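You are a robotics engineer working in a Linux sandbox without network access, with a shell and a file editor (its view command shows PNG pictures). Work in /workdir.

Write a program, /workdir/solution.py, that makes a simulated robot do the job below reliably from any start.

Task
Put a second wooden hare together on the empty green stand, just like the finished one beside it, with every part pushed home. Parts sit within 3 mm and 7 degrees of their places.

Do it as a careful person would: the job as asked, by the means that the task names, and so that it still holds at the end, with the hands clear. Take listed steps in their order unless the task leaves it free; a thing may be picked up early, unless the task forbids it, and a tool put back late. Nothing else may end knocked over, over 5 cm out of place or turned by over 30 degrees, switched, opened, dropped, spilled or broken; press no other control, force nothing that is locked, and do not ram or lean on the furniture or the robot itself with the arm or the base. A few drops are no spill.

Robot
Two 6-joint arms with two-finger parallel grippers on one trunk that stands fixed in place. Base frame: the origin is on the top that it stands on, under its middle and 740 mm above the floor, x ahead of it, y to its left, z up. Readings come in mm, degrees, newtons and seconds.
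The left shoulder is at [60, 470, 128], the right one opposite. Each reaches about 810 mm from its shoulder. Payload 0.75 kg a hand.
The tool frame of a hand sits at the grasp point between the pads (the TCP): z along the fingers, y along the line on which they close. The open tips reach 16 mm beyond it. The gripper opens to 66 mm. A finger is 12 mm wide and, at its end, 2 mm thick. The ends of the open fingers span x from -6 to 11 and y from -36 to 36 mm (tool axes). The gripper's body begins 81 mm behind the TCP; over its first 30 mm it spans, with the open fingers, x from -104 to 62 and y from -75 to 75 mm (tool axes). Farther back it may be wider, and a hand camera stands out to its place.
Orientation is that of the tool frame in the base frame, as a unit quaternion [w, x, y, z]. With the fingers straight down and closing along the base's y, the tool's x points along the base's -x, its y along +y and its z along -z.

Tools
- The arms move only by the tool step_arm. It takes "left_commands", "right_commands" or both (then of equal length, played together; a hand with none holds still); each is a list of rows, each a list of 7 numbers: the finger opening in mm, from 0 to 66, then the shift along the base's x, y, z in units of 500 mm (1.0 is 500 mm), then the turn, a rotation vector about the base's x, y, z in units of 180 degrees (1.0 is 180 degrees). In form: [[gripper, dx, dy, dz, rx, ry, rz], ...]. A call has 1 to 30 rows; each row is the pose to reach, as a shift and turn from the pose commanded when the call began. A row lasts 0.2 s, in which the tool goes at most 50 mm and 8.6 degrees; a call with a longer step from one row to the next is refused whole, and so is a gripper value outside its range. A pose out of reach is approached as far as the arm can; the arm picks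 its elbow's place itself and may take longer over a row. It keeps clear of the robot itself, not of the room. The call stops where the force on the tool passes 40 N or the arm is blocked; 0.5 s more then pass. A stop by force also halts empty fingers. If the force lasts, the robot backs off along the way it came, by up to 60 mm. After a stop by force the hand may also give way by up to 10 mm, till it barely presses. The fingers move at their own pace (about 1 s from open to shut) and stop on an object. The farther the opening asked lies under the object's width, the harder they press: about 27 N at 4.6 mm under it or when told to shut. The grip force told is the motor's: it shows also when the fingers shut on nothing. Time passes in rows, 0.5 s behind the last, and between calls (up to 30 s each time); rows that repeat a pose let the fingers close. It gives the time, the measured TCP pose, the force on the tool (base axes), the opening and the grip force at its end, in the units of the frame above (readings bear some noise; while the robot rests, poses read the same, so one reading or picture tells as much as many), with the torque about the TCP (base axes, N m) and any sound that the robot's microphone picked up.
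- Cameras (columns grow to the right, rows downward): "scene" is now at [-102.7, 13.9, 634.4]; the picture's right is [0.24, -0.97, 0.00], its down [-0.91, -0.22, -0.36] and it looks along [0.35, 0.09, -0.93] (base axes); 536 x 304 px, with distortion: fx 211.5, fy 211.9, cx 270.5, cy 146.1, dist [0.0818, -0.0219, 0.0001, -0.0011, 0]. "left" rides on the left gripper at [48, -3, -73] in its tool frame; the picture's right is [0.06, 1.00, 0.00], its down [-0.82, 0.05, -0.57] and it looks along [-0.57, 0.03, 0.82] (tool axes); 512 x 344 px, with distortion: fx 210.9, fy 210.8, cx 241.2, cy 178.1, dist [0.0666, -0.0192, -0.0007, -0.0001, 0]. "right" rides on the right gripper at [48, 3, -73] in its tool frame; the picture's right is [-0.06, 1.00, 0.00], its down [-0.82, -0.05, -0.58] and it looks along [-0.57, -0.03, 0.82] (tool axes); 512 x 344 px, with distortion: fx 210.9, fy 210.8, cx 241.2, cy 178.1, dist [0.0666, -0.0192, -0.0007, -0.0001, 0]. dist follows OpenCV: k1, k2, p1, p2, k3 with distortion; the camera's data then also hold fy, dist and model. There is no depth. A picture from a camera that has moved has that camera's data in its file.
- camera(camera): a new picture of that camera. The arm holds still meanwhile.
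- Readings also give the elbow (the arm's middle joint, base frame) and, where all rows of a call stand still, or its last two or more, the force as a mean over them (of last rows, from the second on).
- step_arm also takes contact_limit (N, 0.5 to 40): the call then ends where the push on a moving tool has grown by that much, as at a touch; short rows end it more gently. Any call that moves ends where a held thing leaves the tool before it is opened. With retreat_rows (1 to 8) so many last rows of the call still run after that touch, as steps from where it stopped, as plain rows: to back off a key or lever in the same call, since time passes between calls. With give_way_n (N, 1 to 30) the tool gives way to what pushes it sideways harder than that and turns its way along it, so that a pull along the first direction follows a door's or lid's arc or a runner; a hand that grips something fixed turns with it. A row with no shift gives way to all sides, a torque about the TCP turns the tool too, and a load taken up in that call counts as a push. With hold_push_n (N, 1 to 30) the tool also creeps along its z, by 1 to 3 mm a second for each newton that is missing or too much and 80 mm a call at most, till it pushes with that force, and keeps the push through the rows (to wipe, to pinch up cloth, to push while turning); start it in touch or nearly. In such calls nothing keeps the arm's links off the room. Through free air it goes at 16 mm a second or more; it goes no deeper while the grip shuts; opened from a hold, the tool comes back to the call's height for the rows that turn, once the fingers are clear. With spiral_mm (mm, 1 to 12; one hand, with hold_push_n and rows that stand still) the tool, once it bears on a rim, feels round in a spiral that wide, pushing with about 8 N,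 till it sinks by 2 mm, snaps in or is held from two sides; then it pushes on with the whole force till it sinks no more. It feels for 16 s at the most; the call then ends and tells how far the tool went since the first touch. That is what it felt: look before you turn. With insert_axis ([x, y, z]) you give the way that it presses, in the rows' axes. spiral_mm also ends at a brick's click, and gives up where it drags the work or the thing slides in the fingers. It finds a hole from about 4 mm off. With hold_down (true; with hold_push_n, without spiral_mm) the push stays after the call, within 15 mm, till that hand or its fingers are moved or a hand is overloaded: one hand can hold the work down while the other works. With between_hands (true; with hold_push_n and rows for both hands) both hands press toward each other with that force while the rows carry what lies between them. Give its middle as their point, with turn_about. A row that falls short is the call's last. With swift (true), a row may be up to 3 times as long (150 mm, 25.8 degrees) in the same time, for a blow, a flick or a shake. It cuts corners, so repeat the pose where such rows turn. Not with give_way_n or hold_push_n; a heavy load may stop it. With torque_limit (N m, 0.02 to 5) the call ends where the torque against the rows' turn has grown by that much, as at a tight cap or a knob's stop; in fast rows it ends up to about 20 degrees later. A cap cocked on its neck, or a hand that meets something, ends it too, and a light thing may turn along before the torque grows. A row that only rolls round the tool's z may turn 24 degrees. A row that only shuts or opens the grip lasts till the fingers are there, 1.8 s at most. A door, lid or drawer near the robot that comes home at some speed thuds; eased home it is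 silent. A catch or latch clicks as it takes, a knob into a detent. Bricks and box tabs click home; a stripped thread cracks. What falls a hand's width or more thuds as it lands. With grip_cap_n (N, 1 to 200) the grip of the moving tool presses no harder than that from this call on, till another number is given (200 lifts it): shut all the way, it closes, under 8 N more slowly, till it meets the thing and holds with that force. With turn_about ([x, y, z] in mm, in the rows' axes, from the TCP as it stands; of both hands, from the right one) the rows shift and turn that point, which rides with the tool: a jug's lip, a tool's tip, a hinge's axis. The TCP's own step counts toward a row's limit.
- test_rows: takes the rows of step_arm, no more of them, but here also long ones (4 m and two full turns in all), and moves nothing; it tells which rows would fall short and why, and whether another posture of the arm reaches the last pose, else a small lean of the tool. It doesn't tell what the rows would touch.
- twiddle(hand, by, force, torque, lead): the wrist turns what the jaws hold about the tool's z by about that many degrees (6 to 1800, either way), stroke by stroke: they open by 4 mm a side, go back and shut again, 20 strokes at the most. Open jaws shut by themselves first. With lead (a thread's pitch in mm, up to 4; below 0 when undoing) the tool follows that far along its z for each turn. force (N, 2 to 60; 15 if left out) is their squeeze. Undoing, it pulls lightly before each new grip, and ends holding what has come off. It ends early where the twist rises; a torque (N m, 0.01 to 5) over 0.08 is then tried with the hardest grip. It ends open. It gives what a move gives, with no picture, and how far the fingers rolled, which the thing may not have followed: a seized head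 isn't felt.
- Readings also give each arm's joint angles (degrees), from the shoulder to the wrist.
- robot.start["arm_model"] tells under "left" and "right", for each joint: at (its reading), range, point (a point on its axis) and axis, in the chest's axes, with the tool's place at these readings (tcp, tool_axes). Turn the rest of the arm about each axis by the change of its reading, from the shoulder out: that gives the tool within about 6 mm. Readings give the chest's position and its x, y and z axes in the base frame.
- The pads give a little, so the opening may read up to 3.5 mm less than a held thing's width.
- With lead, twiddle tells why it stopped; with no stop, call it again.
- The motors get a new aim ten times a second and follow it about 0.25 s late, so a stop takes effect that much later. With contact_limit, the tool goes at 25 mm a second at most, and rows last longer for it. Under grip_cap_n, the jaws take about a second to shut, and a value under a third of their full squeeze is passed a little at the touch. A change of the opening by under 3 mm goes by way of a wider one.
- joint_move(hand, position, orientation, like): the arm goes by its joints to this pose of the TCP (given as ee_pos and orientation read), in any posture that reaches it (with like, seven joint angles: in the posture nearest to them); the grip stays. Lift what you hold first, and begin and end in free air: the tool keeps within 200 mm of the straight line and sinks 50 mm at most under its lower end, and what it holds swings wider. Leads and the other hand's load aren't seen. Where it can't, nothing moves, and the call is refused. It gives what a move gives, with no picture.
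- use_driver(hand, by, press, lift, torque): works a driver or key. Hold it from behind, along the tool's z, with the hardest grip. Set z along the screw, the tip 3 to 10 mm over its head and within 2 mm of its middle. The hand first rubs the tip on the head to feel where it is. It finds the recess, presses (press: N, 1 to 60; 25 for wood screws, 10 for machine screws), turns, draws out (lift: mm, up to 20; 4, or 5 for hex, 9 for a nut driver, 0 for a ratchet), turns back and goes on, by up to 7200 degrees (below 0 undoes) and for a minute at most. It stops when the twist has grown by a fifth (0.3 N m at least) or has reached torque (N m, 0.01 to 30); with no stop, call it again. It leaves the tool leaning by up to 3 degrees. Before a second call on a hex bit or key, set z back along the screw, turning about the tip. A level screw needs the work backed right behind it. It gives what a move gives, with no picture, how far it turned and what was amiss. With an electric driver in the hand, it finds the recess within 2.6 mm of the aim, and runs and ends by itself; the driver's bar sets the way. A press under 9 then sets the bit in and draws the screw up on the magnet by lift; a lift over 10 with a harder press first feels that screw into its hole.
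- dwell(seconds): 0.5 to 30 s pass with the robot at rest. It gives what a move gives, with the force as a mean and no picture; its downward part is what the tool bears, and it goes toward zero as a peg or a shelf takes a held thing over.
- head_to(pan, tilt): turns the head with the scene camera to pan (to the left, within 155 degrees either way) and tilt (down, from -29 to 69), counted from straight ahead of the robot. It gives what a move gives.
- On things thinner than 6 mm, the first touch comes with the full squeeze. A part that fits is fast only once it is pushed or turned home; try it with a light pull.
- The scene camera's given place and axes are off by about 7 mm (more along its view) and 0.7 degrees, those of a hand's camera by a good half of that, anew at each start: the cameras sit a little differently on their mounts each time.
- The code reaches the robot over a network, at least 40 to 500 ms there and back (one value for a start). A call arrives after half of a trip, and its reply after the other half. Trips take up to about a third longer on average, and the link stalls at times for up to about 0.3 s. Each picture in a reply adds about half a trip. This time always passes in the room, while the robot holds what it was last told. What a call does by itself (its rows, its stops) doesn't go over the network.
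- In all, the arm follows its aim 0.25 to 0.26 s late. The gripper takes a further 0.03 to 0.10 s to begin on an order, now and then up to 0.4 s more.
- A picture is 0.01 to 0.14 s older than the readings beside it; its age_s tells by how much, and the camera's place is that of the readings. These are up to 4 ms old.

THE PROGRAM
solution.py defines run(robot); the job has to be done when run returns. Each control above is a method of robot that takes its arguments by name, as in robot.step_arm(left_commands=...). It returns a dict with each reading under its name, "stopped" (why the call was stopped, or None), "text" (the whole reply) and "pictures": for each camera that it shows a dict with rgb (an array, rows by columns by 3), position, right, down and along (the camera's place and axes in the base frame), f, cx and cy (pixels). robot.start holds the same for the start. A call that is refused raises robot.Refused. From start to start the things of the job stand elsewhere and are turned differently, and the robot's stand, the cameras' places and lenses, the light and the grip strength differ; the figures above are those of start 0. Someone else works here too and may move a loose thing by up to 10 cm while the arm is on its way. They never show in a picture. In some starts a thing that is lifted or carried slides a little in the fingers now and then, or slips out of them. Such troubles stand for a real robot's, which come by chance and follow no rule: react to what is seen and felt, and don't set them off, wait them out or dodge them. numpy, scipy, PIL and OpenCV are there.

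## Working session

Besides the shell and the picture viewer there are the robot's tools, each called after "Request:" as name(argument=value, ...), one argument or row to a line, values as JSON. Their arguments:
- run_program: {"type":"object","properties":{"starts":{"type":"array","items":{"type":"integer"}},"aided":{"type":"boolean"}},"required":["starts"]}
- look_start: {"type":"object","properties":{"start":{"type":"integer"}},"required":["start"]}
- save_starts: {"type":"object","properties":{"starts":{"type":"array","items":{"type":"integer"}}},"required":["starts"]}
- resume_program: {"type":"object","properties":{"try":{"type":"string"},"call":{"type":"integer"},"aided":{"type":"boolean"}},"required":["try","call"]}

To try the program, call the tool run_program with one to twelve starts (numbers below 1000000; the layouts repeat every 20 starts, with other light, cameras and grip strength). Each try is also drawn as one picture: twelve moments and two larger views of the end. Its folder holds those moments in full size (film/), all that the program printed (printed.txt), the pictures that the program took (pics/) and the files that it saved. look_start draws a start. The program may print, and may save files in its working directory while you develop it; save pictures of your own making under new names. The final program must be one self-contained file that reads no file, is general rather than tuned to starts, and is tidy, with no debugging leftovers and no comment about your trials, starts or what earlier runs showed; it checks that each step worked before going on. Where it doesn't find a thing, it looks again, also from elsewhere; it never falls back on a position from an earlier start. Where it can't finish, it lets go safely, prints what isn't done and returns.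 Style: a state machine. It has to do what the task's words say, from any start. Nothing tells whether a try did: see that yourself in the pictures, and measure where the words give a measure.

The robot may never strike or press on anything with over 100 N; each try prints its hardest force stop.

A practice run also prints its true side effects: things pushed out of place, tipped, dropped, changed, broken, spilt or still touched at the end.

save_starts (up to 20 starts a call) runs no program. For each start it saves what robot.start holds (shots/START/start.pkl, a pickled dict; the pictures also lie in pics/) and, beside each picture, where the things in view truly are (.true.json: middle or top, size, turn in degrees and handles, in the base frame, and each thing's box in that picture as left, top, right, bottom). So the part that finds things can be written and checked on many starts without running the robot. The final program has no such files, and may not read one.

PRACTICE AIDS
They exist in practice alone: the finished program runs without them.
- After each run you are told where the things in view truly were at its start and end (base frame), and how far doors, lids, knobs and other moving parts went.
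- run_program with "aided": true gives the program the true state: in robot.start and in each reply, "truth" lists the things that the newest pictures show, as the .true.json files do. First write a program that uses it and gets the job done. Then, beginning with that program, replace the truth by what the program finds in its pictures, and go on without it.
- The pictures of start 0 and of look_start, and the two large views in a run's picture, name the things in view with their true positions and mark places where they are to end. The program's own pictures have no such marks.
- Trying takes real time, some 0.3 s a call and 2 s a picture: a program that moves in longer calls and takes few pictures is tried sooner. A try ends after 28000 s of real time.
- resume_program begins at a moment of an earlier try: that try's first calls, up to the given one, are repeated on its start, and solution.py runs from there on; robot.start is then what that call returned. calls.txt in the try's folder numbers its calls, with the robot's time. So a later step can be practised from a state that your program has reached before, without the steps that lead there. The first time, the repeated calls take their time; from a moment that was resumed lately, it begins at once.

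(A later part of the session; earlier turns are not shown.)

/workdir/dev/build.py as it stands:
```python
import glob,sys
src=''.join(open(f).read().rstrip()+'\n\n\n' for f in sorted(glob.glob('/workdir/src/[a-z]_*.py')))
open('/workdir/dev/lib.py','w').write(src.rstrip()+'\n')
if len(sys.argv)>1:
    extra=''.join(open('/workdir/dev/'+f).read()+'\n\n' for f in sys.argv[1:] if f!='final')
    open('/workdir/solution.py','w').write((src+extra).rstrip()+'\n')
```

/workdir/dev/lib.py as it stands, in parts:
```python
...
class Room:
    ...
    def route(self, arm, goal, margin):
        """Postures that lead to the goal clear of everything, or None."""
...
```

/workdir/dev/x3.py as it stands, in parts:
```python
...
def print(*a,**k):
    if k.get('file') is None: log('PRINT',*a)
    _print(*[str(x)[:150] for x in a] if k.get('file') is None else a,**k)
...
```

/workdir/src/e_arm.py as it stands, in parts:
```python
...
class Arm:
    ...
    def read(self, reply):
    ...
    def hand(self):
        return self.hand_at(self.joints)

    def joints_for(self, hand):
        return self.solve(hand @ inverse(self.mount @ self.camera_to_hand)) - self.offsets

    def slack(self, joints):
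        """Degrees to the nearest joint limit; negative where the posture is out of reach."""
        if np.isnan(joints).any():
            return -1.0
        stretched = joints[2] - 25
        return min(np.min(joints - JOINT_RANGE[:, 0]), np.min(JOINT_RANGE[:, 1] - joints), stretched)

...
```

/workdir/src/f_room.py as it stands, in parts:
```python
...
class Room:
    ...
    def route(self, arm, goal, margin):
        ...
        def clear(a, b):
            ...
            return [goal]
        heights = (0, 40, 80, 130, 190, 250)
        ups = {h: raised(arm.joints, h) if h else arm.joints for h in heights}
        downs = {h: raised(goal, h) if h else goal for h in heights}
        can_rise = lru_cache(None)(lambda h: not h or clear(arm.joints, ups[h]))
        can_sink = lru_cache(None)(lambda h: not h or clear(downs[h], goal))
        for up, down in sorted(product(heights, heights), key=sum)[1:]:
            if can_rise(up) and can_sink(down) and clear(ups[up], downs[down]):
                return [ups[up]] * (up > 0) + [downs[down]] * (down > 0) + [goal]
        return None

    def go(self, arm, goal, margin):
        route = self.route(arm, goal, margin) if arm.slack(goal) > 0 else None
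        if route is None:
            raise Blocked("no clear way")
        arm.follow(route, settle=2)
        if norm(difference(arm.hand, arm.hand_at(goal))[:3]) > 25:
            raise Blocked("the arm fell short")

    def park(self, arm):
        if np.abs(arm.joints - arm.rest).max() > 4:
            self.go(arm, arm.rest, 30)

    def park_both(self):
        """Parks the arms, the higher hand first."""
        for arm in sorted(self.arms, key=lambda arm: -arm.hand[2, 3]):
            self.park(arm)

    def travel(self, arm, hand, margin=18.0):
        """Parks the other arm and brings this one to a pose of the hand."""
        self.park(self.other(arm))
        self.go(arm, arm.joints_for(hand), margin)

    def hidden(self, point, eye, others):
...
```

```bash
cd /workdir/dev; cat hooks.py x3.py lg.sh; cat pl2.py; cat fake.py; cat ov.py
```

```text
# ================= dev hooks
import pickle, time, traceback
np.set_printoptions(suppress=True,linewidth=220,precision=2)
LOG=open('log.txt','w'); SAVED=[]; NCALL=[0]; FITS=[]; EXTRA={}; T0=time.process_time()
def log(*a): print(f'[{NCALL[0]}]',*a,file=LOG,flush=True)
def pstr(T): return f'{np.round(T[:3,3],1)} h{heading(T):.1f} t{angle_between(T[:3,2],Z):.1f}'
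class Spy:
    def __init__(s,robot): s._r=robot; s.start=robot.start; s.Refused=robot.Refused; s.truth=None; s.camera_name='start'; s.time=0
    def __getattr__(s,name):
        def f(**k):
            if NCALL[0]>CAP[0]: raise SystemError('call cap')
            r=getattr(s._r,name)(**k); NCALL[0]+=1
            if name=='step_arm': MOVES.append((NCALL[0],k,{a:b for a,b in r.items() if a not in('text','pictures','truth')}))
            s.time=r.get('time',s.time)
            if r.get('stopped'): log('   STOPPED',r['stopped'])
            if any(w in r.get('text','') for w in ('sound','click','thud','heard')): log('   SOUND',r['text'][-120:].replace('\n','|'))
            if name=='camera': s.truth=r.get('truth'); s.camera_name=k['camera']
            return r
        return f
_init=Picture.__init__
def init(self,data,*a,**k):
    _init(self,data,*a,**k); self.index=len(SAVED); self.side=SPY[0].camera_name
    SAVED.append(dict(rgb=cv2.imencode('.png',data['rgb'])[1],focus=self.focus,centre=self.centre,lens=self.lens,joints=None,opening=None,side=self.side,call=NCALL[0],pose=self.pose,truth=SPY[0].truth,hand=None))
Picture.__init__=init
_place=Arm.place
def place(self,p):
    _place(self,p); SAVED[p.index].update(joints=p.joints,opening=p.opening,pose=p.pose,hand=p.pose@self.camera_to_hand); return p
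Arm.place=place
SPY=[]; MOVES=[]; CAP=[900]
NAMES={'hare feet':FEET,'hare body':BODY,'hare arm':ARM,'bow collar':COLLAR,'hare head':HEAD,'hare ear':EAR,'peg egg':EGG}
def dump(room):
    pickle.dump(dict(pics=SAVED,moves=MOVES,start={a:b for a,b in SPY[0].start.items() if a!='pictures'},fits=FITS,cal={a.side:(a.offsets,a.mount,a.camera_to_hand) for a in room.arms},board=room.board,stand=room.stand,model=room.model,**EXTRA),open('dump.pkl','wb'))
    log('cpu',time.process_time()-T0)
_overview=Finder.overview
def overview(self,*a,**k):
    p=_overview(self,*a,**k); SAVED[p.index].update(pose=p.pose); return p
Finder.overview=overview
def note(tag,name,pose,pics,score=0,count=0):
    FITS.append(dict(tag=tag,name=name,pose=pose,score=score,count=count,pics=[p.index for p in pics],call=NCALL[0]))
def shape_name(shape):
    for k in KINDS:
        if shape is k.shape: return k.name
    if shape is STAND: return 'stand'
    if shape is BOARD: return 'board'
    if shape is FINISHED_HARE: return 'model'
    return getattr(shape,'label',None)
_assembly=assembly
def assembly(fitted):
    s=_assembly(fitted); s.label=tuple((k.name,n) for k,n in fitted); return s
LAST={}
_fit_together=fit_together
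def fit_together(pictures,guesses,*a,**k):
    R=_fit_together(pictures,guesses,*a,**k)
    for r,g in zip(R,guesses): LAST[id(r.pose)]=(r,g[0],pictures)
    while len(LAST)>200: LAST.pop(next(iter(LAST)))
    return R
def wrap(cls,name,after=None,before=None):
    f=getattr(cls,name)
    def g(self,*a,**k):
        b=before(self,*a,**k) if before else None
        t=time.process_time(); r=f(self,*a,**k)
        if after: after(self,r,b,time.process_time()-t,*a,**k)
        return r
    g.__name__=name; setattr(cls,name,g)
def scored(tag,pose):
    e=LAST.get(id(pose))
    if not e: return '-'
    r,shape,pics=e; note(tag,shape_name(shape),r.pose,pics,r.score,r.count); return f'{r.score:.2f}/{r.count} pic{[p.index for p in pics]}'
_best_fit=best_fit; BEST=[]
def best_fit(*a,**k):
    r=_best_fit(*a,**k); BEST.append(r); del BEST[:-3]; return r
def state_log(name):
    def before(job,*a,**k):
        log(f'== {name} t={job.room.arms[0].robot.time:.0f} cpu={time.process_time()-T0:.0f}',job.part.kind.name if job.part and name not in('choose','review','finish') else '')
    def after(job,r,b,dt,*a,**k):
        if name=='survey' and job.room.stand is not None: log('  stand',pstr(job.room.stand),'board',pstr(job.room.board),'model',pstr(job.room.model),[a.offsets for a in job.room.arms],'loose',[a.looseness[1:3] for a in job.room.arms])
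        if name=='choose' and r==job.pick: log('  ->',job.part.kind.name,pstr(job.part.pose),job.arm.side,'w',job.grasp.width,'open',job.arm.grip,'cost',round(job.grasp.cost,1),round(job.planner.taking(job.arm,job.grasp)[0],1),'z',(job.part.pose@job.grasp.hand)[:3,2])
        if name=='carry': log('  ->',job.target and (job.target[0],round(heading(job.target[1]))),job.seat is not None and pstr(job.seat))
    wrap(Job,name,after,before)
for n in 'survey choose pick carry set_down let_go approach line_up enter push_home check examine press review recover finish'.split(): state_log(n)
wrap(Finder,'identify',lambda s,r,b,dt,pics,kind,pt: log('   identify',kind.name,'at',np.round(pt),pstr(r.pose),scored('id',r.pose),f'{dt:.1f}s'))
wrap(Finder,'inspect',lambda s,r,b,dt,pt,kinds: log('  inspect',r))
wrap(Finder,'take_stock',lambda s,r,b,dt: log('  stock pic',r.index,'lost',[(p.kind.name,np.round(p.middle)) for p in b if p not in s.room.loose],'missing',[k.name for k in s.room.missing()]),lambda s:list(s.room.loose))
wrap(Finder,'see_loose',lambda s,r,b,dt,arm,part: log(f'   loose {r>FAINT}',difference(part.pose,b,part.kind.shape.middle),scored('loose',BEST[-1].pose)),lambda s,arm,part:part.pose)
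def held_after(s,r,b,dt,pics,part):
    note('held',part.kind.name,part.pose,pics)
    fs=[e[0] for e in list(LAST.values())[-40:] if e[1] is part.kind.shape and e[2] is pics]
    log('   held',difference(part.in_hand,b,part.kind.shape.middle),' '.join(f'{f.score:.2f}/{f.count}' for f in fs),f'pic{[p.index for p in pics]} w{pics[-1].opening:.1f} {dt:.1f}s')
wrap(Finder,'see_held',held_after,lambda s,pics,part:part.in_hand)
wrap(Finder,'see_peg',lambda s,r,b,dt,pics,egg,o: log(f'   peg {heading(inverse(b)@egg.pose):.1f} {BEST[-1].score:.2f}/{BEST[-1].count} now {(heading(egg.pose)+45)%90-45:.1f} true',[(t['yaw']+45)%90-45 for t in SPY[0].truth or [] if t['name']=='peg egg']),lambda s,pics,egg,o:egg.pose)
wrap(Finder,'find_hare',lambda s,r,b,dt,pic,o: log('   hare',*((difference(r,b),scored('hare',r)) if r is not None else (False,pic.index)),f'{dt:.1f}s'),lambda s,pic,o:s.room.stand)
def agree_after(s,r,b,dt,pics,others=()):
    for p in r:
        d=SAVED[p.index]; d.update(pose=p.pose,hand=p.pose@p.arm.camera_to_hand)
        if p.bystanders: d['holder']=(p.bystanders[0][1],s.room.other(p.arm).opening)
        for f in FITS[-8:]:
            if f['tag']=='hare' and f['pics']==[p.index]: f['pose']=s.room.stand
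wrap(Finder,'agree',agree_after)
def seat_after(s,r,b,dt,arm,w,n):
    (base,bs,pics),(held,hs,_)=list(LAST.values())[-2:]
    note('base',shape_name(bs),base.pose,pics,base.score,base.count); note('held',shape_name(hs),held.pose,pics,held.score,held.count)
    log(f'   joint base {base.score:.2f}/{base.count}',difference(r,s.room.stand@arm.load.kind.seats[n]),f'held {held.score:.2f}/{held.count} {dt:.1f}s')
wrap(Finder,'see_seat',seat_after)
wrap(Finder,'post_watcher',lambda s,r,b,dt,arm,pt,*a: log('   watcher',r and (np.round(r.camera_at(r.joints)[:3,3]-pt),'own',np.round(arm.camera_at(arm.joints)[:3,3]-pt)),f'{dt:.1f}s'))
wrap(Finder,'judge',lambda s,r,b,dt,pics,kind,n: log('   judge',kind.name,n,f'out {r[1]:.2f}',scored('judge',r[0].pose),f'{dt:.1f}s'))
wrap(Job,'sight',lambda j,r,b,dt: log(f'  sight out {r[0]:.2f} aside {r[1]} turn {rotation_vector(inverse(j.seat)@j.part.pose)}'))
wrap(Arm,'creep',lambda a,r,b,dt,*x,**k: log(f'   creep left {r:.1f} strain {a.strain} calls {NCALL[0]-b} F {a.force}'),lambda a,*x,**k:NCALL[0])
wrap(Arm,'set_grip',lambda a,r,b,dt,o: log(f'   grip {o:.1f} -> {a.opening:.1f}'))
_print=print
def print(*a,**k):
    if k.get('file') is None: log('PRINT',*a)
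    _print(*[str(x)[:150] for x in a] if k.get('file') is None else a,**k)
def run(robot):
    spy=Spy(robot); SPY.append(spy); job=Job(spy)
    try: job.run()
    except Exception: log(traceback.format_exc()); print('EXC',traceback.format_exc()[-300:])
    finally:
        for d in SAVED: d['tint']=job.finder.head_tint if d['side']=='scene' else job.room.arms[d['side']=='right'].tint
        dump(job.room)
#!/bin/bash
# condensed log
grep -E "==|->|PRINT|STOPPED|SOUND|identify|judge|stock|False|Trace|Error|sight out|grip" /workdir/runs/$1/log.txt | awk '/sight out/{s=s" "$4; next} {if(s!=""){print "      outs:" s; s=""} print}' | cut -c1-${2:-150}
from sim import *
import sys
exec(open('pl1.py').read().split('for n in map')[0].split('import sys')[1])
class R:
    Refused=Exception
for n in map(int,sys.argv[1:]):
    room=make_room(n); print('== layout',n,room.stand[:2,3]); finder=Finder(None,room)
    def follow(self,path,*a,**k): self.joints=path[-1]
    Arm.follow=follow
    for p in room.loose: p.pose=p.pose if p.kind is EAR else room.laid(p.kind.shape,p.pose)
    for kind in KINDS:
      for _ in kind.seats:
        part=sorted((p for p in room.loose if p.kind is kind),key=lambda p:p.pose[2,2])[0]
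        for a in room.arms: a.joints=a.rest; a.opening=a.grip=66
        for rep in range(4):
            pl=Planner(room,part,spots_of(room,part),[]); g=pl.first_grip()
            if not g: target=None; break
            arm,grasp,opening=g; part.in_hand=inverse(grasp.hand); part.width=grasp.width
            target,pose=pl.destination(arm,grasp,True)
            if target or pose is None: break
            part.pose=pose; part.in_hand=None
        if target:
            seat=pl.seated(*target); aim=lambda out: seat@shift(*-out*kind.way)@grasp.hand
            arm.load=part; arm.opening=grasp.width; arm.grip=0; arm.joints=arm.joints_for(aim(kind.travel+HOVER)); pt=carry(seat,kind.joint-(kind.travel+5)*kind.way); t=time.time()
            w=finder.post_watcher(arm,pt,[aim(kind.travel+5),aim(0),aim(0)@shift(z=-APPROACH),arm.hand],[])
            arm.joints=arm.joints_for(aim(kind.travel+5)); o=arm.camera_at(arm.joints)[:3,3]-pt; e=w and w.camera_at(w.joints)[:3,3]-pt
            line=f'{kind.name:6s} {arm.side[0]} own {np.round(o)} '+(f'watch {np.round(e)} d {norm(e):.0f} apart {angle_between(e,o):.0f}' if w else 'NONE')+f' {time.time()-t:.1f}s'
            arm.load=None; arm.joints=arm.joints_for(aim(0)@shift(z=-APPROACH)); arm.opening=arm.grip=min(66,grasp.width+16)
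        room.loose.remove(part); room.set_fitted(room.fitted+[(kind,target[0] if target else room.free_seats(kind)[0])])
        try: room.park_both()
        except Blocked: line+=' NO PARK '+str([a.side for a in room.arms if np.abs(a.joints-a.rest).max()>4])
        print(line,flush=True)
"""Offline smoke test: python fake.py LAYOUT [slip=CALL] ; runs /workdir/solution.py (dev build) on a crude kinematic fake in /tmp/fake_LAYOUT"""
import sys,os,pickle,json,importlib.util
n=int(sys.argv[1]); OPT=dict(a.split('=') for a in sys.argv[2:])
os.makedirs(f'/workdir/runs/fake_start{n}',exist_ok=True); os.chdir(f'/workdir/runs/fake_start{n}')
import sim; from sim import *
spec=importlib.util.spec_from_file_location('sol','/workdir/solution.py'); sol=importlib.util.module_from_spec(spec); spec.loader.exec_module(sol)
COL=np.array([[58, 103, 51], [127, 47, 43], [95, 64, 43], [190, 156, 66], [191, 188, 188], [84, 90, 101], [30, 28, 20], [144, 94, 105], [36, 35, 34], [116, 118, 101], [146, 125, 97]],float)
rng=np.random.default_rng(n)
class Fake:
    class Refused(Exception): pass
    def __init__(s):
        s.start=FakeRobot(n).start; s.room=make_room(n); s.t=0; s.calls=0
        for p in s.room.loose: p.pose=p.pose if p.kind is EAR else s.room.laid(p.kind.shape,p.pose)
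        for p in s.room.loose:
            if p.kind is EAR: p.pose=min((s.room.board@k for k in RACK_SLOTS),key=lambda T:norm(T[:3,3]-p.pose[:3,3]))
        s.arms={a.side:a for a in s.room.arms}
        for a in s.room.arms: a.read(s.start); a.cmd=a.tool(a.joints); a.held=None; a.f=np.zeros(3)
        s.head=Picture(s.start['pictures']['scene']).pose; s.pan=s.start['head pan, tilt'][0]; s.head0=(s.head,s.pan)
    def reply(s,stopped=None):
        r=dict(stopped=stopped,text='',time=s.t)
        for k,a in s.arms.items():
            T=a.tool(a.joints); r[k+'_ee_pos']=T[:3,3]; r[k+'_orientation']=np.roll(Rotation.from_matrix(T[:3,:3]).as_quat(),1)
            r[k+'_joint angles']=np.insert(a.joints,2,0); r[k+'_gripper_width']=a.opening; r[k+'_force']=a.f
        return r
    def seat(s,p):
        for seat in p.kind.seats:
            for sp in spins(p.kind.turns):
                T=s.room.stand@seat@sp; d=difference(p.pose,T); way=T[:3,:3]@p.kind.way; out=-d[:3]@way
                if out<p.kind.travel and norm(np.cross(d[:3],way))<12 and norm(d[3:])<46: yield T,way,out,norm(np.cross(d[:3],way))<1.3 and norm(d[3:])<4
    def step_arm(s,**k):
        s.calls+=1; stopped=None
        for side,a in s.arms.items():
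            rows=k.get(side+'_commands')
            if not rows: continue
            assert len(rows)<=30; last=np.zeros(6); c0=a.cmd; s.t+=.7+.2*len(rows)
            for r in rows:
                d=np.r_[np.array(r[1:4])*500,np.array(r[4:])*180]; e=difference(nudge(c0,d),nudge(c0,last)); last=d
                if norm(e[:3])>50 or norm(e[3:])>8.6 or np.isnan(d).any(): raise s.Refused('row too long')
                a.cmd=nudge(c0,d); q=a.solve(a.cmd)
                if not np.isnan(q).any(): a.joints=np.clip(a.joints,q-.85*a.play(),q+.85*a.play())
            a.f=np.zeros(3); p=a.held
            if p:
                p.pose=a.hand@p.grip; push=(s.room.laid(p.kind.shape,p.pose)[2,3]-p.pose[2,3])*Z; fits=list(s.seat(p))
                if fits:
                    T,way,out,ok=max(fits,key=lambda f:f[3]); p.inside=ok or getattr(p,'inside',False); push=way*min(0,out-(0 if p.inside else p.kind.travel-.7))
                else: p.inside=False; push=push*(push[2]>0)
                if norm(push)>0: a.joints=a.joints_for(shift(*push)@a.hand); a.f=push*1.4; p.pose=a.hand@p.grip
                if s.calls>=int(OPT.get('slip',1e9)) and p.pose[2,3]>100 and not fits:
                    OPT.pop('slip'); up=p.kind.rests[int(OPT.get('rest',-1))][0]; p.pose=s.room.laid(p.kind.shape,shift(330,-90)@turn(Z,rng.uniform(0,360))@resting(p.kind.shape,up)); a.held=None; stopped='the held thing left the tool'
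            g=rows[-1][0]
            if a.held and g>a.opening:
                p=a.held; a.held=None; fits=[f for f in s.seat(p) if p.inside]
                if fits: p.pose=fits[0][0]@shift(*-p.kind.way*(2 if p.kind is ARM else 0))
                else:
                    up=max((u for u,_ in p.kind.rests),key=lambda u:(p.pose[:3,:3]@unit(u))[2]); tilt=Rotation.align_vectors([Z],[p.pose[:3,:3]@unit(up)])[0].as_rotvec(degrees=True)
                    p.pose=s.room.laid(p.kind.shape,nudge(p.pose,np.r_[0,0,0,tilt],p.kind.shape.middle))
            if not a.held and g<a.opening:
                for p in s.room.loose:
                    L=carry(inverse(a.hand)@p.pose,p.kind.shape.skin); L=L[(np.abs(L[:,0])<8)&(L[:,2]<2)&(L[:,2]>-25)]
                    if len(L)>2 and np.abs(L[:,1]).max()<a.opening/2 and np.ptp(L[:,1])>g:
                        a.held=p; p.grip=shift(y=-(L[:,1].max()+L[:,1].min())/2)@inverse(a.hand)@p.pose; a.opening=np.ptp(L[:,1])-.8; p.inside=False; break
            if not a.held: a.opening=g
            if g==0 and not a.held:
                for p in s.room.loose:
                    if p.kind is ARM and clearance(a.shapes()[:1],[(ARM.shape,p.pose)])<.5:
                        for T,*_ in s.seat(p): p.pose=T
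        return s.reply(stopped)
    def head_to(s,pan,tilt): s.head=turn(Z,pan-s.head0[1])@s.head0[0]; return s.reply()
    def camera(s,camera):
        d=dict(s.start['pictures'][camera]); p=Picture(d); p.pose=s.head if camera=='scene' else s.arms[camera].camera_at(s.arms[camera].joints); eye=p.pose[:3,3]
        H,W=d['rgb'].shape[:2]; im=np.zeros((H*3,W*3,3),np.uint8); im[:]=COL[OAK]; items=[]
        things=[(BOARD,s.room.board),(STAND,s.room.stand),(FINISHED_HARE,s.room.model)]+[(q.kind.shape,q.pose) for q in s.room.loose]
        for a in s.room.arms: things+=a.shapes()[:2 if a.side==camera else 4]
        for sh,T in things:
            P=carry(T,sh.points)
            for i,pc in enumerate(sh.pieces):
                Q=P[pc.corners]; rank=(0 if pc.paint==GREY else 1 if pc.paint==GREEN else 2,-norm(carry(T,pc.middle)-eye)-(15 if pc.paint==WOOD else 0))
                marks=[(P[m.corners],m.paint) for m in sh.marks if m.piece==i and np.mean(np.sum(unit(eye-P[m.corners])*(m.normals@T[:3,:3].T),1))>.1]
                if pc.paint==GREY: Q=carry(T,level(grid(345,5)[:,:2].clip([-95,-330],[95,330]),6))
                items.append((rank,[(Q,pc.paint)]+marks))
        for _,polys in sorted(items,key=itemgetter(0)):
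            for Q,paint in polys:
                Q=Q[carry(inverse(p.pose),Q)[:,2]>5]
                if len(Q)>2: cv2.fillConvexPoly(im,cv2.convexHull(np.int32((p.pixels(Q).clip(-3000,3000)*3+1)*8)),tuple(COL[paint]),shift=3)
        d['rgb']=(cv2.GaussianBlur(cv2.resize(im,(W,H),interpolation=cv2.INTER_AREA),(0,0),.7)+rng.normal(0,2,(H,W,3))).clip(0,255).astype(np.uint8)
        d.update(position=eye,right=p.pose[:3,0],down=p.pose[:3,1],along=p.pose[:3,2]); s.t+=.3
        return dict(stopped=None,text='',pictures={camera:d})
f=Fake(); sol.run(f)
print('layout',n,'calls',f.calls,'t',round(f.t),'unseated',[p.kind.name for p in f.room.loose if not any(x[2]<1 and x[3] for x in f.seat(p))])
from lib import *
import pickle,sys,glob
np.set_printoptions(suppress=True,linewidth=200,precision=2)
BYNAME={k.name:k for k in KINDS}
def load(run):
    D=pickle.load(open(glob.glob(f'/workdir/runs/{run}/dump.pkl')[0],'rb'))
    if 'tint' not in D['pics'][-1]:
      for side in ('left','right','scene'):
        mine=[d for d in D['pics'][2:22] if d['side']==side]
        t=board_tint([picture(d) for d in mine[-5:]],D['board']) if mine else BOARD_TINT
        for d in D['pics']:
            if d['side']==side: d['tint']=t
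    return D
def picture(d):
    T=d['pose']
    p=Picture(dict(rgb=d['rgb'] if d['rgb'].ndim==3 else cv2.imdecode(d['rgb'],1),f=d['focus'][0],fy=d['focus'][1],cx=d['centre'][0],cy=d['centre'][1],dist=d['lens'],right=T[:3,0],down=T[:3,1],along=T[:3,2],position=T[:3,3]),d.get('tint',BOARD_TINT))
    if d.get('hand') is not None: p.riders=hand_shapes(inverse(T)@d['hand'],d['opening'])[:2]
    if d.get('holder') is not None: p.bystanders=hand_shapes(*d['holder'])
    p.joints,p.opening,p.side=d['joints'],d['opening'],d['side']
    p.arm=sys.intern(d['side']) if d['joints'] is not None else None
    return p
def shape_of(name):
    if name in BYNAME: return BYNAME[name].shape
    if name=='stand': return STAND
    if name=='board': return BOARD
    if name=='model': return FINISHED_HARE
    if isinstance(name,tuple): return assembly([(BYNAME[k],n) for k,n in name])
    order=[(k,s) for k in KINDS for s in k.seats]
    return joined([(STAND,np.eye(4))]+[(k.shape,s) for k,s in order[:int(name)]])
def draw(p,items,size=380,text='',box=None,gain=1.,lines=True):
    O=[outline(p,s,T,items,1.5) for s,T in items]
    if box is None:
        k=min(items,key=lambda i:i[0].radius); uv=p.pixels(carry(k[1],k[0].points)); c=(uv.min(0)+uv.max(0))/2; h=min((uv.max(0)-uv.min(0)).max()/2+25,170); box=(c[0]-h,c[1]-h,c[0]+h,c[1]+h)
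    sc=size/(box[2]-box[0]); A=np.array([[-sc,0,box[2]*sc],[0,-sc,box[3]*sc]])
    im=cv2.warpAffine(np.clip(p.image[:,:,::-1]*gain,0,255).astype(np.uint8),A,(size,int(round(sc*(box[3]-box[1])))),flags=cv2.INTER_CUBIC)
    if lines:
      for o,col in zip(O,[(255,255,0)]+[(0,255,255)]*30):
        for u in o.pixels@A[:,:2].T+A[:,2]: cv2.circle(im,(int(u[0]*8),int(u[1]*8)),5,col,-1,cv2.LINE_AA,3)
    cv2.putText(im,text,(3,14),0,.45,(0,255,0),1); return im
def sheet(ims,cols,name='/workdir/v/a.png'):
    H=max(i.shape[0] for i in ims); W=max(i.shape[1] for i in ims)
    ims=[cv2.copyMakeBorder(i,0,H-i.shape[0],0,W-i.shape[1],0) for i in ims]
    while len(ims)%cols: ims.append(ims[0]*0)
    cv2.imwrite(name,np.vstack([np.hstack(ims[i:i+cols]) for i in range(0,len(ims),cols)]))
if __name__=='__main__':
    ims=[]; full=False
    for a in sys.argv[2:]:
        if '_' in a: D=load(a); continue
        full=a.endswith('f'); bare=a.endswith('b'); i=int(a.rstrip('fb')); p=picture(D['pics'][i])
        F={}
        for f in D['fits']:
            if f['pics'] and i in f['pics'] and f['pose'] is not None: F[f['tag']+str(f['name'])]=f
        F=list(F.values())[::-1]
        items=[(shape_of(f['name']),f['pose']) for f in F]
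        ims.append(draw(p,items,512 if full or not F else 380,f'{i} '+' '.join(f"{f['tag']} {f['score']:.2f}" for f in F),(0,0,512,344) if full or not F else None,lines=not bare))
    sheet(ims,int(sys.argv[1]))
```

```bash
cd /workdir/dev; export OMP_NUM_THREADS=1; python build.py; cat sim.py; cat pl1.py; sed -e "s/except Blocked: line+=.*/except Blocked:\n            pickle.dump([(a.joints,a.opening) for a in room.arms],open('\/tmp\/np.pkl','wb'))\n            for a in room.arms:\n                ob=room.obstacles(); o=room.other(a); print(a.side,a.joints,a.hand[:3,3],a.hand[:3,2],'rest',a.rest,[round(clearance(a.shapes(),[t],40)) for t in ob+o.shapes()], clearance(a.shapes(a.rest),o.shapes(),60))\n            raise SystemExit/" pl2.py > /tmp/pl2b.py; cp /tmp/pl2b.py pl2b.py; sed -i '1a import pickle' pl2b.py; time python pl2b.py 15
```

```text
from lib import *
import pickle,json,time
np.set_printoptions(suppress=True,linewidth=200,precision=2)
class FakeRobot:
    def __init__(s,n): s.start=pickle.load(open(f'/workdir/shots/{n}/start.pkl','rb'))
def truth(n):
    T={}
    for c in ('scene','left','right'):
        for t in json.load(open(f'/workdir/shots/{n}/pics/000_{c}.true.json'))['things']: T[(t['name'],tuple(t['centre']))]=t
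    return list(T.values())
NAMES={'hare feet':FEET,'hare body':BODY,'hare arm':ARM,'bow collar':COLLAR,'hare head':HEAD,'hare ear':EAR,'peg egg':EGG}
def truth_pose(t):
    k=NAMES[t['name']]
    return shift(*t['centre'])@turn(Z,t['yaw']-90)@turn(Y,t['tilt'])@shift(*-k.shape.middle)
def make_room(n):
    r=FakeRobot(n); arms=[Arm(r,'left'),Arm(r,'right')]; room=Room(arms); T=truth(n)
    for t in T:
        if t['name']=='hare stand': room.stand=shift(*t['centre'][:2])
        if t['name'] in NAMES: room.loose.append(Part(NAMES[t["name"]],truth_pose(t),np.eye(6)))
    room.board=shift(5)@room.stand; room.model=shift(0,262)@room.stand
    for a in arms: a.joints=a.joints_for(shift(330,-a.sign*400,260)@DOWN)
    return room
from sim import *
import sys
def spots_of(room,part):
    spots=[]; things=room.things(part)+room.fixtures(); holders=carry(room.board,[p.middle for p in BOARD.pieces[1:]])
    for x,y in product((-135,-45,45,135),range(-220,221,40)):
        spot=carry(room.board,[x,y,0]); gap=min(clearance([(UNKNOWN_PART,shift(*spot))],things,60),norm(holders-spot).min()-50)
        if spot[0]<360 and gap>10: spots.append((abs(spot[1])/4-gap,spot))
    return [s for _,s in sorted(spots,key=itemgetter(0))[:6]]
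def desc(arm,hand):
    return f"{arm.side[0]} z{np.round(hand[:3,2],2)} y{np.round(hand[:3,1],2)}"
for n in map(int,sys.argv[1:]):
    room=make_room(n); print('== layout',n,room.stand[:2,3])
    for p in room.loose: p.pose=p.pose if p.kind is EAR else room.laid(p.kind.shape,p.pose)
    for kind in KINDS:
      for _ in kind.seats:
        part=sorted((p for p in room.loose if p.kind is kind),key=lambda p:p.pose[2,2])[0]
        line=f'{kind.name:6s} {np.round(part.middle)} t{angle_between(part.pose[:3,2],Z):.0f}'
        for rep in range(4):
            t=time.time(); pl=Planner(room,part,spots_of(room,part),[]); g=pl.first_grip()
            if not g: line+=' NO GRIP'; break
            arm,grasp,opening=g; part.in_hand=inverse(grasp.hand); part.width=grasp.width
            target,pose=pl.destination(arm,grasp,True); part.in_hand=None
            line+=f' | {arm.side[0]} w{grasp.width:.0f} g{grasp.cost:.1f} take{pl.taking(arm,grasp)[0]:.1f} '
            if target: line+=f'seat{pl.seating(arm,grasp)[0]:.1f} {time.time()-t:.0f}s'; break
            if pose is None: line+='NO DEST'; break
            part.pose=pose; line+=f'-> {np.round(part.middle)} t{angle_between(pose[:3,2],Z):.0f} {time.time()-t:.0f}s'
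        print(line,flush=True)
        room.loose.remove(part); room.set_fitted(room.fitted+[(kind,target[0] if target else room.free_seats(kind)[0])])
== layout 15 [240.  70.]
feet   l own [-43.  -3.  91.] watch [ 101. -175.   74.] d 215 apart 83 0.8s
egg    l own [68. 42. 74.] watch [ -78. -136.   98.] d 185 apart 101 2.4s
body   r own [-64.   2. 103.] watch [133. 112.  63.] d 185 apart 94 1.0s
left [101.71   7.68 117.55 -66.65  66.07 117.83] [161.21  70.71 127.46] [ 0.8  -0.29 -0.53] rest [  8.32 -14.92  94.79  -0.   100.13   8.32] [40, 40, 40, 40, 40, 40, 40, 40, 40, 29, 40, 40, 40, 40, 40, 40] 60
right [ 66.15  15.91  94.93  17.36  42.65 -33.9 ] [230.    19.5  104.97] [ 0.    0.5  -0.87] rest [  8.37 -14.92  94.78  -0.   100.13   8.37] [40, 40, 29, 40, 40, 40, 40, 40, 40, 40, 40, 40, 40, 40, 40, 40] 60
real	0m13.623s
user	0m13.369s
sys	0m0.164s
```

```bash
cd /workdir/dev; export OMP_NUM_THREADS=1; python - <<'E'
s=open('pl2b.py').read()
s=s.replace("            raise SystemExit","""            for a in room.arms:
                for m in (30,20,12,6):
                    t=time.time(); r=room.route(a,a.rest,m); print(a.side,m,r and len(r),round(time.time()-t,1))
            raise SystemExit""")
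open('pl2b.py','w').write(s)
E
python pl2b.py 15 | tail -8
```

```text
left 30 None 0.5
left 20 None 0.8
left 12 2 1.0
left 6 1 0.4
right 30 1 0.2
right 20 1 0.2
right 12 1 0.2
right 6 1 0.2
```

```bash
cd /workdir; export OMP_NUM_THREADS=1; python - <<'E'
p='src/f_room.py'; s=open(p).read()
s=s.replace("""                return [ups[up]] * (up > 0) + [downs[down]] * (down > 0) + [goal]
        return None

    def go(self, arm, goal, margin):
        route = self.route(arm, goal, margin) if arm.slack(goal) > 0 else None
        if route is None:
""","""                return [ups[up]] * (up > 0) + [downs[down]] * (down > 0) + [goal]
        chance = np.random.default_rng(0)
        for _ in range(100):
            via = arm.joints + (goal - arm.joints) * chance.random(6) + chance.normal([0, -12, -12, 0, 0, 0], 12)
            if arm.slack(via) > 3 and clear(arm.joints, via) and clear(via, goal):
                return [via, goal]
        return None

    def go(self, arm, goal, *margins):
        \"\"\"Brings an arm to a posture, keeping the first of these margins that it can.\"\"\"
        routes = (self.route(arm, goal, margin) for margin in margins if arm.slack(goal) > 0)
        route = next(filter(None, routes), None)
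        if route is None:
""")
s=s.replace("""            self.go(arm, arm.rest, 30)

    def park_both(self):
        \"\"\"Parks the arms, the higher hand first.\"\"\"
        for arm in sorted(self.arms, key=lambda arm: -arm.hand[2, 3]):
            self.park(arm)
""","""            self.go(arm, arm.rest, 30, 18, 10, 4)

    def park_both(self):
        \"\"\"Parks the arms, first the one that has a wide way out.\"\"\"
        for arm in sorted(self.arms, key=lambda arm: (self.route(arm, arm.rest, 30) is None, -arm.hand[2, 3])):
            self.park(arm)
""")
s=s.replace("""        self.go(arm, arm.joints_for(hand), margin)
""","""        self.go(arm, arm.joints_for(hand), margin, 0.6 * margin)
""")
open(p,'w').write(s)
E
cd dev; python build.py; sed -i 's/^        try: room.park_both()/        t=time.time()\n        try: room.park_both(); line+=f" park {time.time()-t:.1f}s"/' pl2.py; time python pl2.py 15 | cut -c1-150; python build.py hooks.py x3.py
```

```text
== layout 15 [240.  70.]
feet   l own [-43.  -3.  91.] watch [ 101. -175.   74.] d 215 apart 83 1.1s park 1.9s
egg    l own [68. 42. 74.] watch [-120. -101.   98.] d 185 apart 105 3.5s park 3.6s
body   r own [-64.   2. 103.] watch [133. 112.  63.] d 185 apart 94 0.6s park 1.4s
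arm    r own [  -2. -101.   48.] watch [-163.   59.   63.] d 185 apart 97 1.0s park 2.3s
arm    l own [ -3. 102.  48.] watch [-159. -134.  130.] d 245 apart 105 0.6s park 1.2s
collar r own [ 19.  -2. 101.] watch [133. 112.  63.] d 185 apart 63 0.6s park 1.2s
head   l own [65.  3. 85.] watch [-140. -117.  114.] d 215 apart 89 1.3s park 2.3s
ear    l own [ -3.  65. 106.] watch [ -87. -151.   63.] d 185 apart 97 3.5s park 1.8s
ear    l own [ -3.  45. 120.] watch [-101. -175.   74.] d 215 apart 88 4.1s park 2.7s
real	0m45.481s
user	0m45.276s
sys	0m0.190s
```

Request:
run_program(
  starts=[27,29,34,35,37,39],
  aided=true,
)

```text
start 27: the simulator could not run this start; take another

start 29: the program ran to its end; ended at 1566 s after 787 calls; force stops 0; side effects: none; picture: runs/019_start29/film.png
truly, at the start (base frame, mm): hare feet middle [212.0, -126.0, 11.0], turned 100.0 degrees; hare body middle [390.0, -5.0, 42.0], turned -81.0 degrees; hare arm middle [313.0, -267.0, 26.0], turned 131.0 degrees; hare arm middle [260.0, 114.0, 26.0], turned 49.0 degrees; bow collar middle [331.0, 58.0, 10.0], turned 168.0 degrees; hare head middle [139.0, -205.0, 20.0], turned 48.0 degrees; hare ear middle [200.0, 128.0, 39.0], turned 90.0 degrees; hare ear middle [200.0, 180.0, 39.0], turned 90.0 degrees; peg egg middle [100.0, 116.0, 22.0], turned -105.0 degrees; finished wooden hare middle [240.0, 282.0, 98.0], turned 90.0 degrees; hare stand middle [240.0, 20.0, 27.0], turned 90.0 degrees; project board middle [245.0, 20.0, 10.0], turned 90.0 degrees
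truly, at the end (base frame, mm): hare feet middle [249.0, 23.0, 27.0], turned 91.0 degrees; hare body middle [230.0, 22.0, 73.0], turned 92.0 degrees; hare arm middle [234.0, 2.0, 62.0], turned -88.0 degrees; hare arm middle [233.0, 43.0, 62.0], turned 92.0 degrees; bow collar middle [237.0, 22.0, 99.0], turned 92.0 degrees; hare head middle [234.0, 22.0, 120.0], turned 92.0 degrees; hare ear middle [234.0, 13.0, 157.0], turned 92.0 degrees; hare ear middle [234.0, 32.0, 157.0], turned 92.0 degrees; peg egg middle [263.0, 62.0, 33.0], turned 179.0 degrees; finished wooden hare middle [241.0, 283.0, 98.0], turned 90.0 degrees; egg-shaped soap middle [130.0, -640.0, 9.0], turned 10.0 degrees
The hare is complete.

start 34: the program ran to its end; ended at 1450 s after 714 calls; force stops 1, the hardest at 40 N; side effects: none; picture: runs/019_start34/film.png
truly, at the start (base frame, mm): hare feet middle [228.0, -166.0, 11.0], turned -109.0 degrees; hare body middle [154.0, -331.0, 48.0], turned -26.0 degrees; hare arm middle [61.0, -157.0, 20.0], turned -143.0 degrees; hare arm middle [333.0, -137.0, 20.0], turned -96.0 degrees; bow collar middle [245.0, -265.0, 10.0], turned 177.0 degrees; hare head middle [175.0, -240.0, 23.0], turned -77.0 degrees; hare ear middle [150.0, 78.0, 39.0], turned 90.0 degrees; hare ear middle [150.0, 130.0, 39.0], turned 90.0 degrees; peg egg middle [211.0, 92.0, 28.0], turned -6.0 degrees; finished wooden hare middle [190.0, 232.0, 98.0], turned 90.0 degrees
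truly, at the end (base frame, mm): hare feet middle [180.0, -58.0, 27.0], turned 89.0 degrees; hare body middle [160.0, -58.0, 73.0], turned 89.0 degrees; hare arm middle [165.0, -37.0, 62.0], turned 89.0 degrees; hare arm middle [164.0, -78.0, 62.0], turned -91.0 degrees; bow collar middle [167.0, -58.0, 99.0], turned 89.0 degrees; hare head middle [164.0, -58.0, 120.0], turned 89.0 degrees; hare ear middle [163.0, -67.0, 157.0], turned 89.0 degrees; hare ear middle [164.0, -49.0, 157.0], turned 89.0 degrees; peg egg middle [195.0, -19.0, 33.0], turned 89.0 degrees; finished wooden hare middle [190.0, 233.0, 98.0], turned 90.0 degrees
Setback: the grip missed the feet
The hare is complete.

start 35: the program ran to its end; ended at 1263 s after 479 calls; force stops 0; side effects: none; picture: runs/019_start35/film.png
truly, at the start (base frame, mm): hare feet middle [382.0, 285.0, 5.0], turned 122.0 degrees; hare body middle [301.0, -221.0, 48.0], turned -151.0 degrees; hare arm middle [329.0, -155.0, 26.0], turned -39.0 degrees; hare arm middle [164.0, 312.0, 26.0], turned 114.0 degrees; bow collar middle [191.0, -253.0, 10.0], turned 1.0 degrees; hare head middle [268.0, -62.0, 23.0], turned -168.0 degrees; hare ear middle [200.0, 178.0, 39.0], turned 90.0 degrees; hare ear middle [200.0, 230.0, 39.0], turned 90.0 degrees; peg egg middle [83.0, 128.0, 22.0], turned 95.0 degrees; hare stand middle [240.0, 70.0, 27.0], turned 90.0 degrees; finished wooden hare middle [240.0, 332.0, 98.0], turned 90.0 degrees; project board middle [245.0, 70.0, 10.0], turned 90.0 degrees
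truly, at the end (base frame, mm): hare feet middle [250.0, 74.0, 43.0], turned 74.0 degrees; hare body middle [301.0, -222.0, 48.0], turned -151.0 degrees; hare arm middle [329.0, -155.0, 26.0], turned -39.0 degrees; hare arm middle [164.0, 312.0, 26.0], turned 114.0 degrees; bow collar middle [191.0, -253.0, 10.0], turned 1.0 degrees; hare head middle [268.0, -62.0, 23.0], turned -168.0 degrees; hare ear middle [200.0, 178.0, 39.0], turned 90.0 degrees; hare ear middle [200.0, 230.0, 39.0], turned 90.0 degrees; peg egg middle [261.0, 107.0, 33.0], turned -178.0 degrees; finished wooden hare middle [240.0, 332.0, 98.0], turned 90.0 degrees; egg-shaped soap middle [130.0, -590.0, 9.0], turned 10.0 degrees
Setback: the feet slipped out of the fingers
Not done: feet not fitted, body not fitted, arm not fitted, arm not fitted, collar not fitted, head not fitted, ear not fitted, ear not fitted

start 37: the program did not end by itself; ended at 414 s after 185 calls; force stops 0; side effects: wh egg is still touched; picture: runs/019_start37/film.png
truly, at the start (base frame, mm): hare feet middle [255.0, -271.0, 9.0], turned 162.0 degrees; hare body middle [257.0, -155.0, 48.0], turned -104.0 degrees; hare arm middle [330.0, -11.0, 20.0], turned -108.0 degrees; hare arm middle [341.0, 248.0, 20.0], turned 88.0 degrees; bow collar middle [286.0, 140.0, 10.0], turned 71.0 degrees; hare head middle [121.0, -233.0, 23.0], turned 41.0 degrees; hare ear middle [150.0, 178.0, 39.0], turned 90.0 degrees; hare ear middle [150.0, 230.0, 39.0], turned 90.0 degrees; peg egg middle [366.0, 38.0, 22.0], turned -44.0 degrees; finished wooden hare middle [190.0, 332.0, 98.0], turned 90.0 degrees; hare stand middle [190.0, 70.0, 27.0], turned 90.0 degrees; project board middle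 [195.0, 70.0, 10.0], turned 90.0 degrees
truly, at the end (base frame, mm): hare feet middle [196.0, 68.0, 27.0], turned 91.0 degrees; hare body middle [257.0, -155.0, 48.0], turned -104.0 degrees; hare arm middle [330.0, -11.0, 20.0], turned -108.0 degrees; hare arm middle [341.0, 248.0, 20.0], turned 88.0 degrees; bow collar middle [286.0, 140.0, 10.0], turned 71.0 degrees; hare head middle [121.0, -233.0, 23.0], turned 40.0 degrees; hare ear middle [150.0, 178.0, 39.0], turned 90.0 degrees; hare ear middle [150.0, 230.0, 39.0], turned 90.0 degrees; peg egg middle [209.0, 107.0, 61.0], turned -180.0 degrees; hare stand middle [190.0, 68.0, 27.0], turned 91.0 degrees; project board middle [195.0, 70.0, 10.0], turned 90.0 degrees; finished wooden hare middle [190.0, 332.0, 98.0], turned 90.0 degrees; egg-shaped soap middle [80.0, -590.0, 9.0], turned 10.0 degrees

start 39: the program ran to its end; ended at 1532 s after 727 calls; force stops 0; side effects: none; picture: runs/019_start39/film.png
truly, at the start (base frame, mm): hare feet middle [313.0, -44.0, 8.0], turned 64.0 degrees; hare body middle [268.0, -280.0, 42.0], turned 1.0 degrees; hare arm middle [97.0, -214.0, 26.0], turned -11.0 degrees; hare arm middle [265.0, 279.0, 26.0], turned -39.0 degrees; bow collar middle [109.0, 157.0, 10.0], turned 164.0 degrees; hare head middle [241.0, -186.0, 23.0], turned 43.0 degrees; hare ear middle [150.0, 178.0, 39.0], turned 90.0 degrees; hare ear middle [150.0, 230.0, 39.0], turned 90.0 degrees; peg egg middle [277.0, 222.0, 28.0], turned 90.0 degrees; finished wooden hare middle [190.0, 332.0, 98.0], turned 90.0 degrees; hare stand middle [190.0, 70.0, 27.0], turned 90.0 degrees; project board middle [195.0, 70.0, 10.0], turned 90.0 degrees
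truly, at the end (base frame, mm): hare feet middle [187.0, 66.0, 27.0], turned 90.0 degrees; hare body middle [175.0, 66.0, 73.0], turned -89.0 degrees; hare arm middle [172.0, 45.0, 62.0], turned -89.0 degrees; hare arm middle [171.0, 86.0, 62.0], turned 91.0 degrees; bow collar middle [174.0, 66.0, 99.0], turned 91.0 degrees; hare head middle [171.0, 66.0, 120.0], turned 91.0 degrees; hare ear middle [171.0, 56.0, 157.0], turned 91.0 degrees; hare ear middle [171.0, 75.0, 157.0], turned 92.0 degrees; peg egg middle [200.0, 106.0, 33.0], turned 92.0 degrees; finished wooden hare middle [190.0, 334.0, 98.0], turned 90.0 degrees; egg-shaped soap middle [80.0, -590.0, 9.0], turned 10.0 degrees
The hare is complete.
```

```bash
cd /workdir; ls runs/019_start37 runs/019_start27; tail -20 runs/019_start37/log.txt | cut -c1-200; cat runs/019_start37/printed.txt | tail; tail -3 runs/019_start37/calls.txt | cut -c1-200; free -m; dmesg 2>/dev/null | tail -5
```

```text
runs/019_start27:
log.txt
pics
printed.txt
solution.py

runs/019_start37:
calls.txt
film
film.png
log.txt
pics
printed.txt
solution.py
[160]    grip 57.1 -> 57.0
[161] == check t=367 cpu=101 feet
[163]    hare [ 0.46 -0.98 -0.31 -0.    0.22  0.31] 0.65/493 pic[57] 0.0s
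[163]    hare [ 0.11 -1.17  0.15  0.07 -0.02 -0.36] 0.64/275 pic[56] 0.0s
[163]    judge feet 0 out 0.57 0.66/297 pic[56, 57] 0.1s
[163] == choose t=367 cpu=101 
[168]   stock pic 58 lost [('arm', array([348., 243.,  20.]))] missing ['arm']
[172]    identify arm at [364. 256.  12.] [348.6 244.6  31.1] h-4.0 t0.5 0.57/151 pic[59, 60] 1.0s
[172]   inspect True
[172]   -> egg [370.   33.1   9.7] h122.4 t0.4 left w 26 open 44 cost 0.0 0.0 z [ 0.45 -0.23 -0.87]
[172] == pick t=389 cpu=106 egg
[175]    loose True [-0.33  0.24  0.64 -0.18 -0.16  0.04] 0.55/229 pic[61]
[177]    loose True [-0.28 -0.16  0.09 -0.05  0.07 -0.1 ] 0.57/271 pic[62]
[180]    creep left 0.5 strain [0. 0. 0.] calls 3 F [-0.4 -0.4  1.9]
[181]    grip 0.0 -> 23.7
[183]    peg 13.8 0.49/24 now -43.4 true [-43.0]
[183]    held [ -0.16   0.2   -0.14  -7.65  -0.32 -11.7 ] 0.47/280 pic[63] w23.7 0.4s
[183] == carry t=405 cpu=107 egg
[183]   -> (0, 0) False
[183] == approach t=405 cpu=107 egg
183 405.5 s camera
184 411.7 s step_arm
185 414.0 s step_arm
               total        used        free      shared  buff/cache   available
Mem:            3984         321        3390          13         500        3663
Swap:              0           0           0
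```

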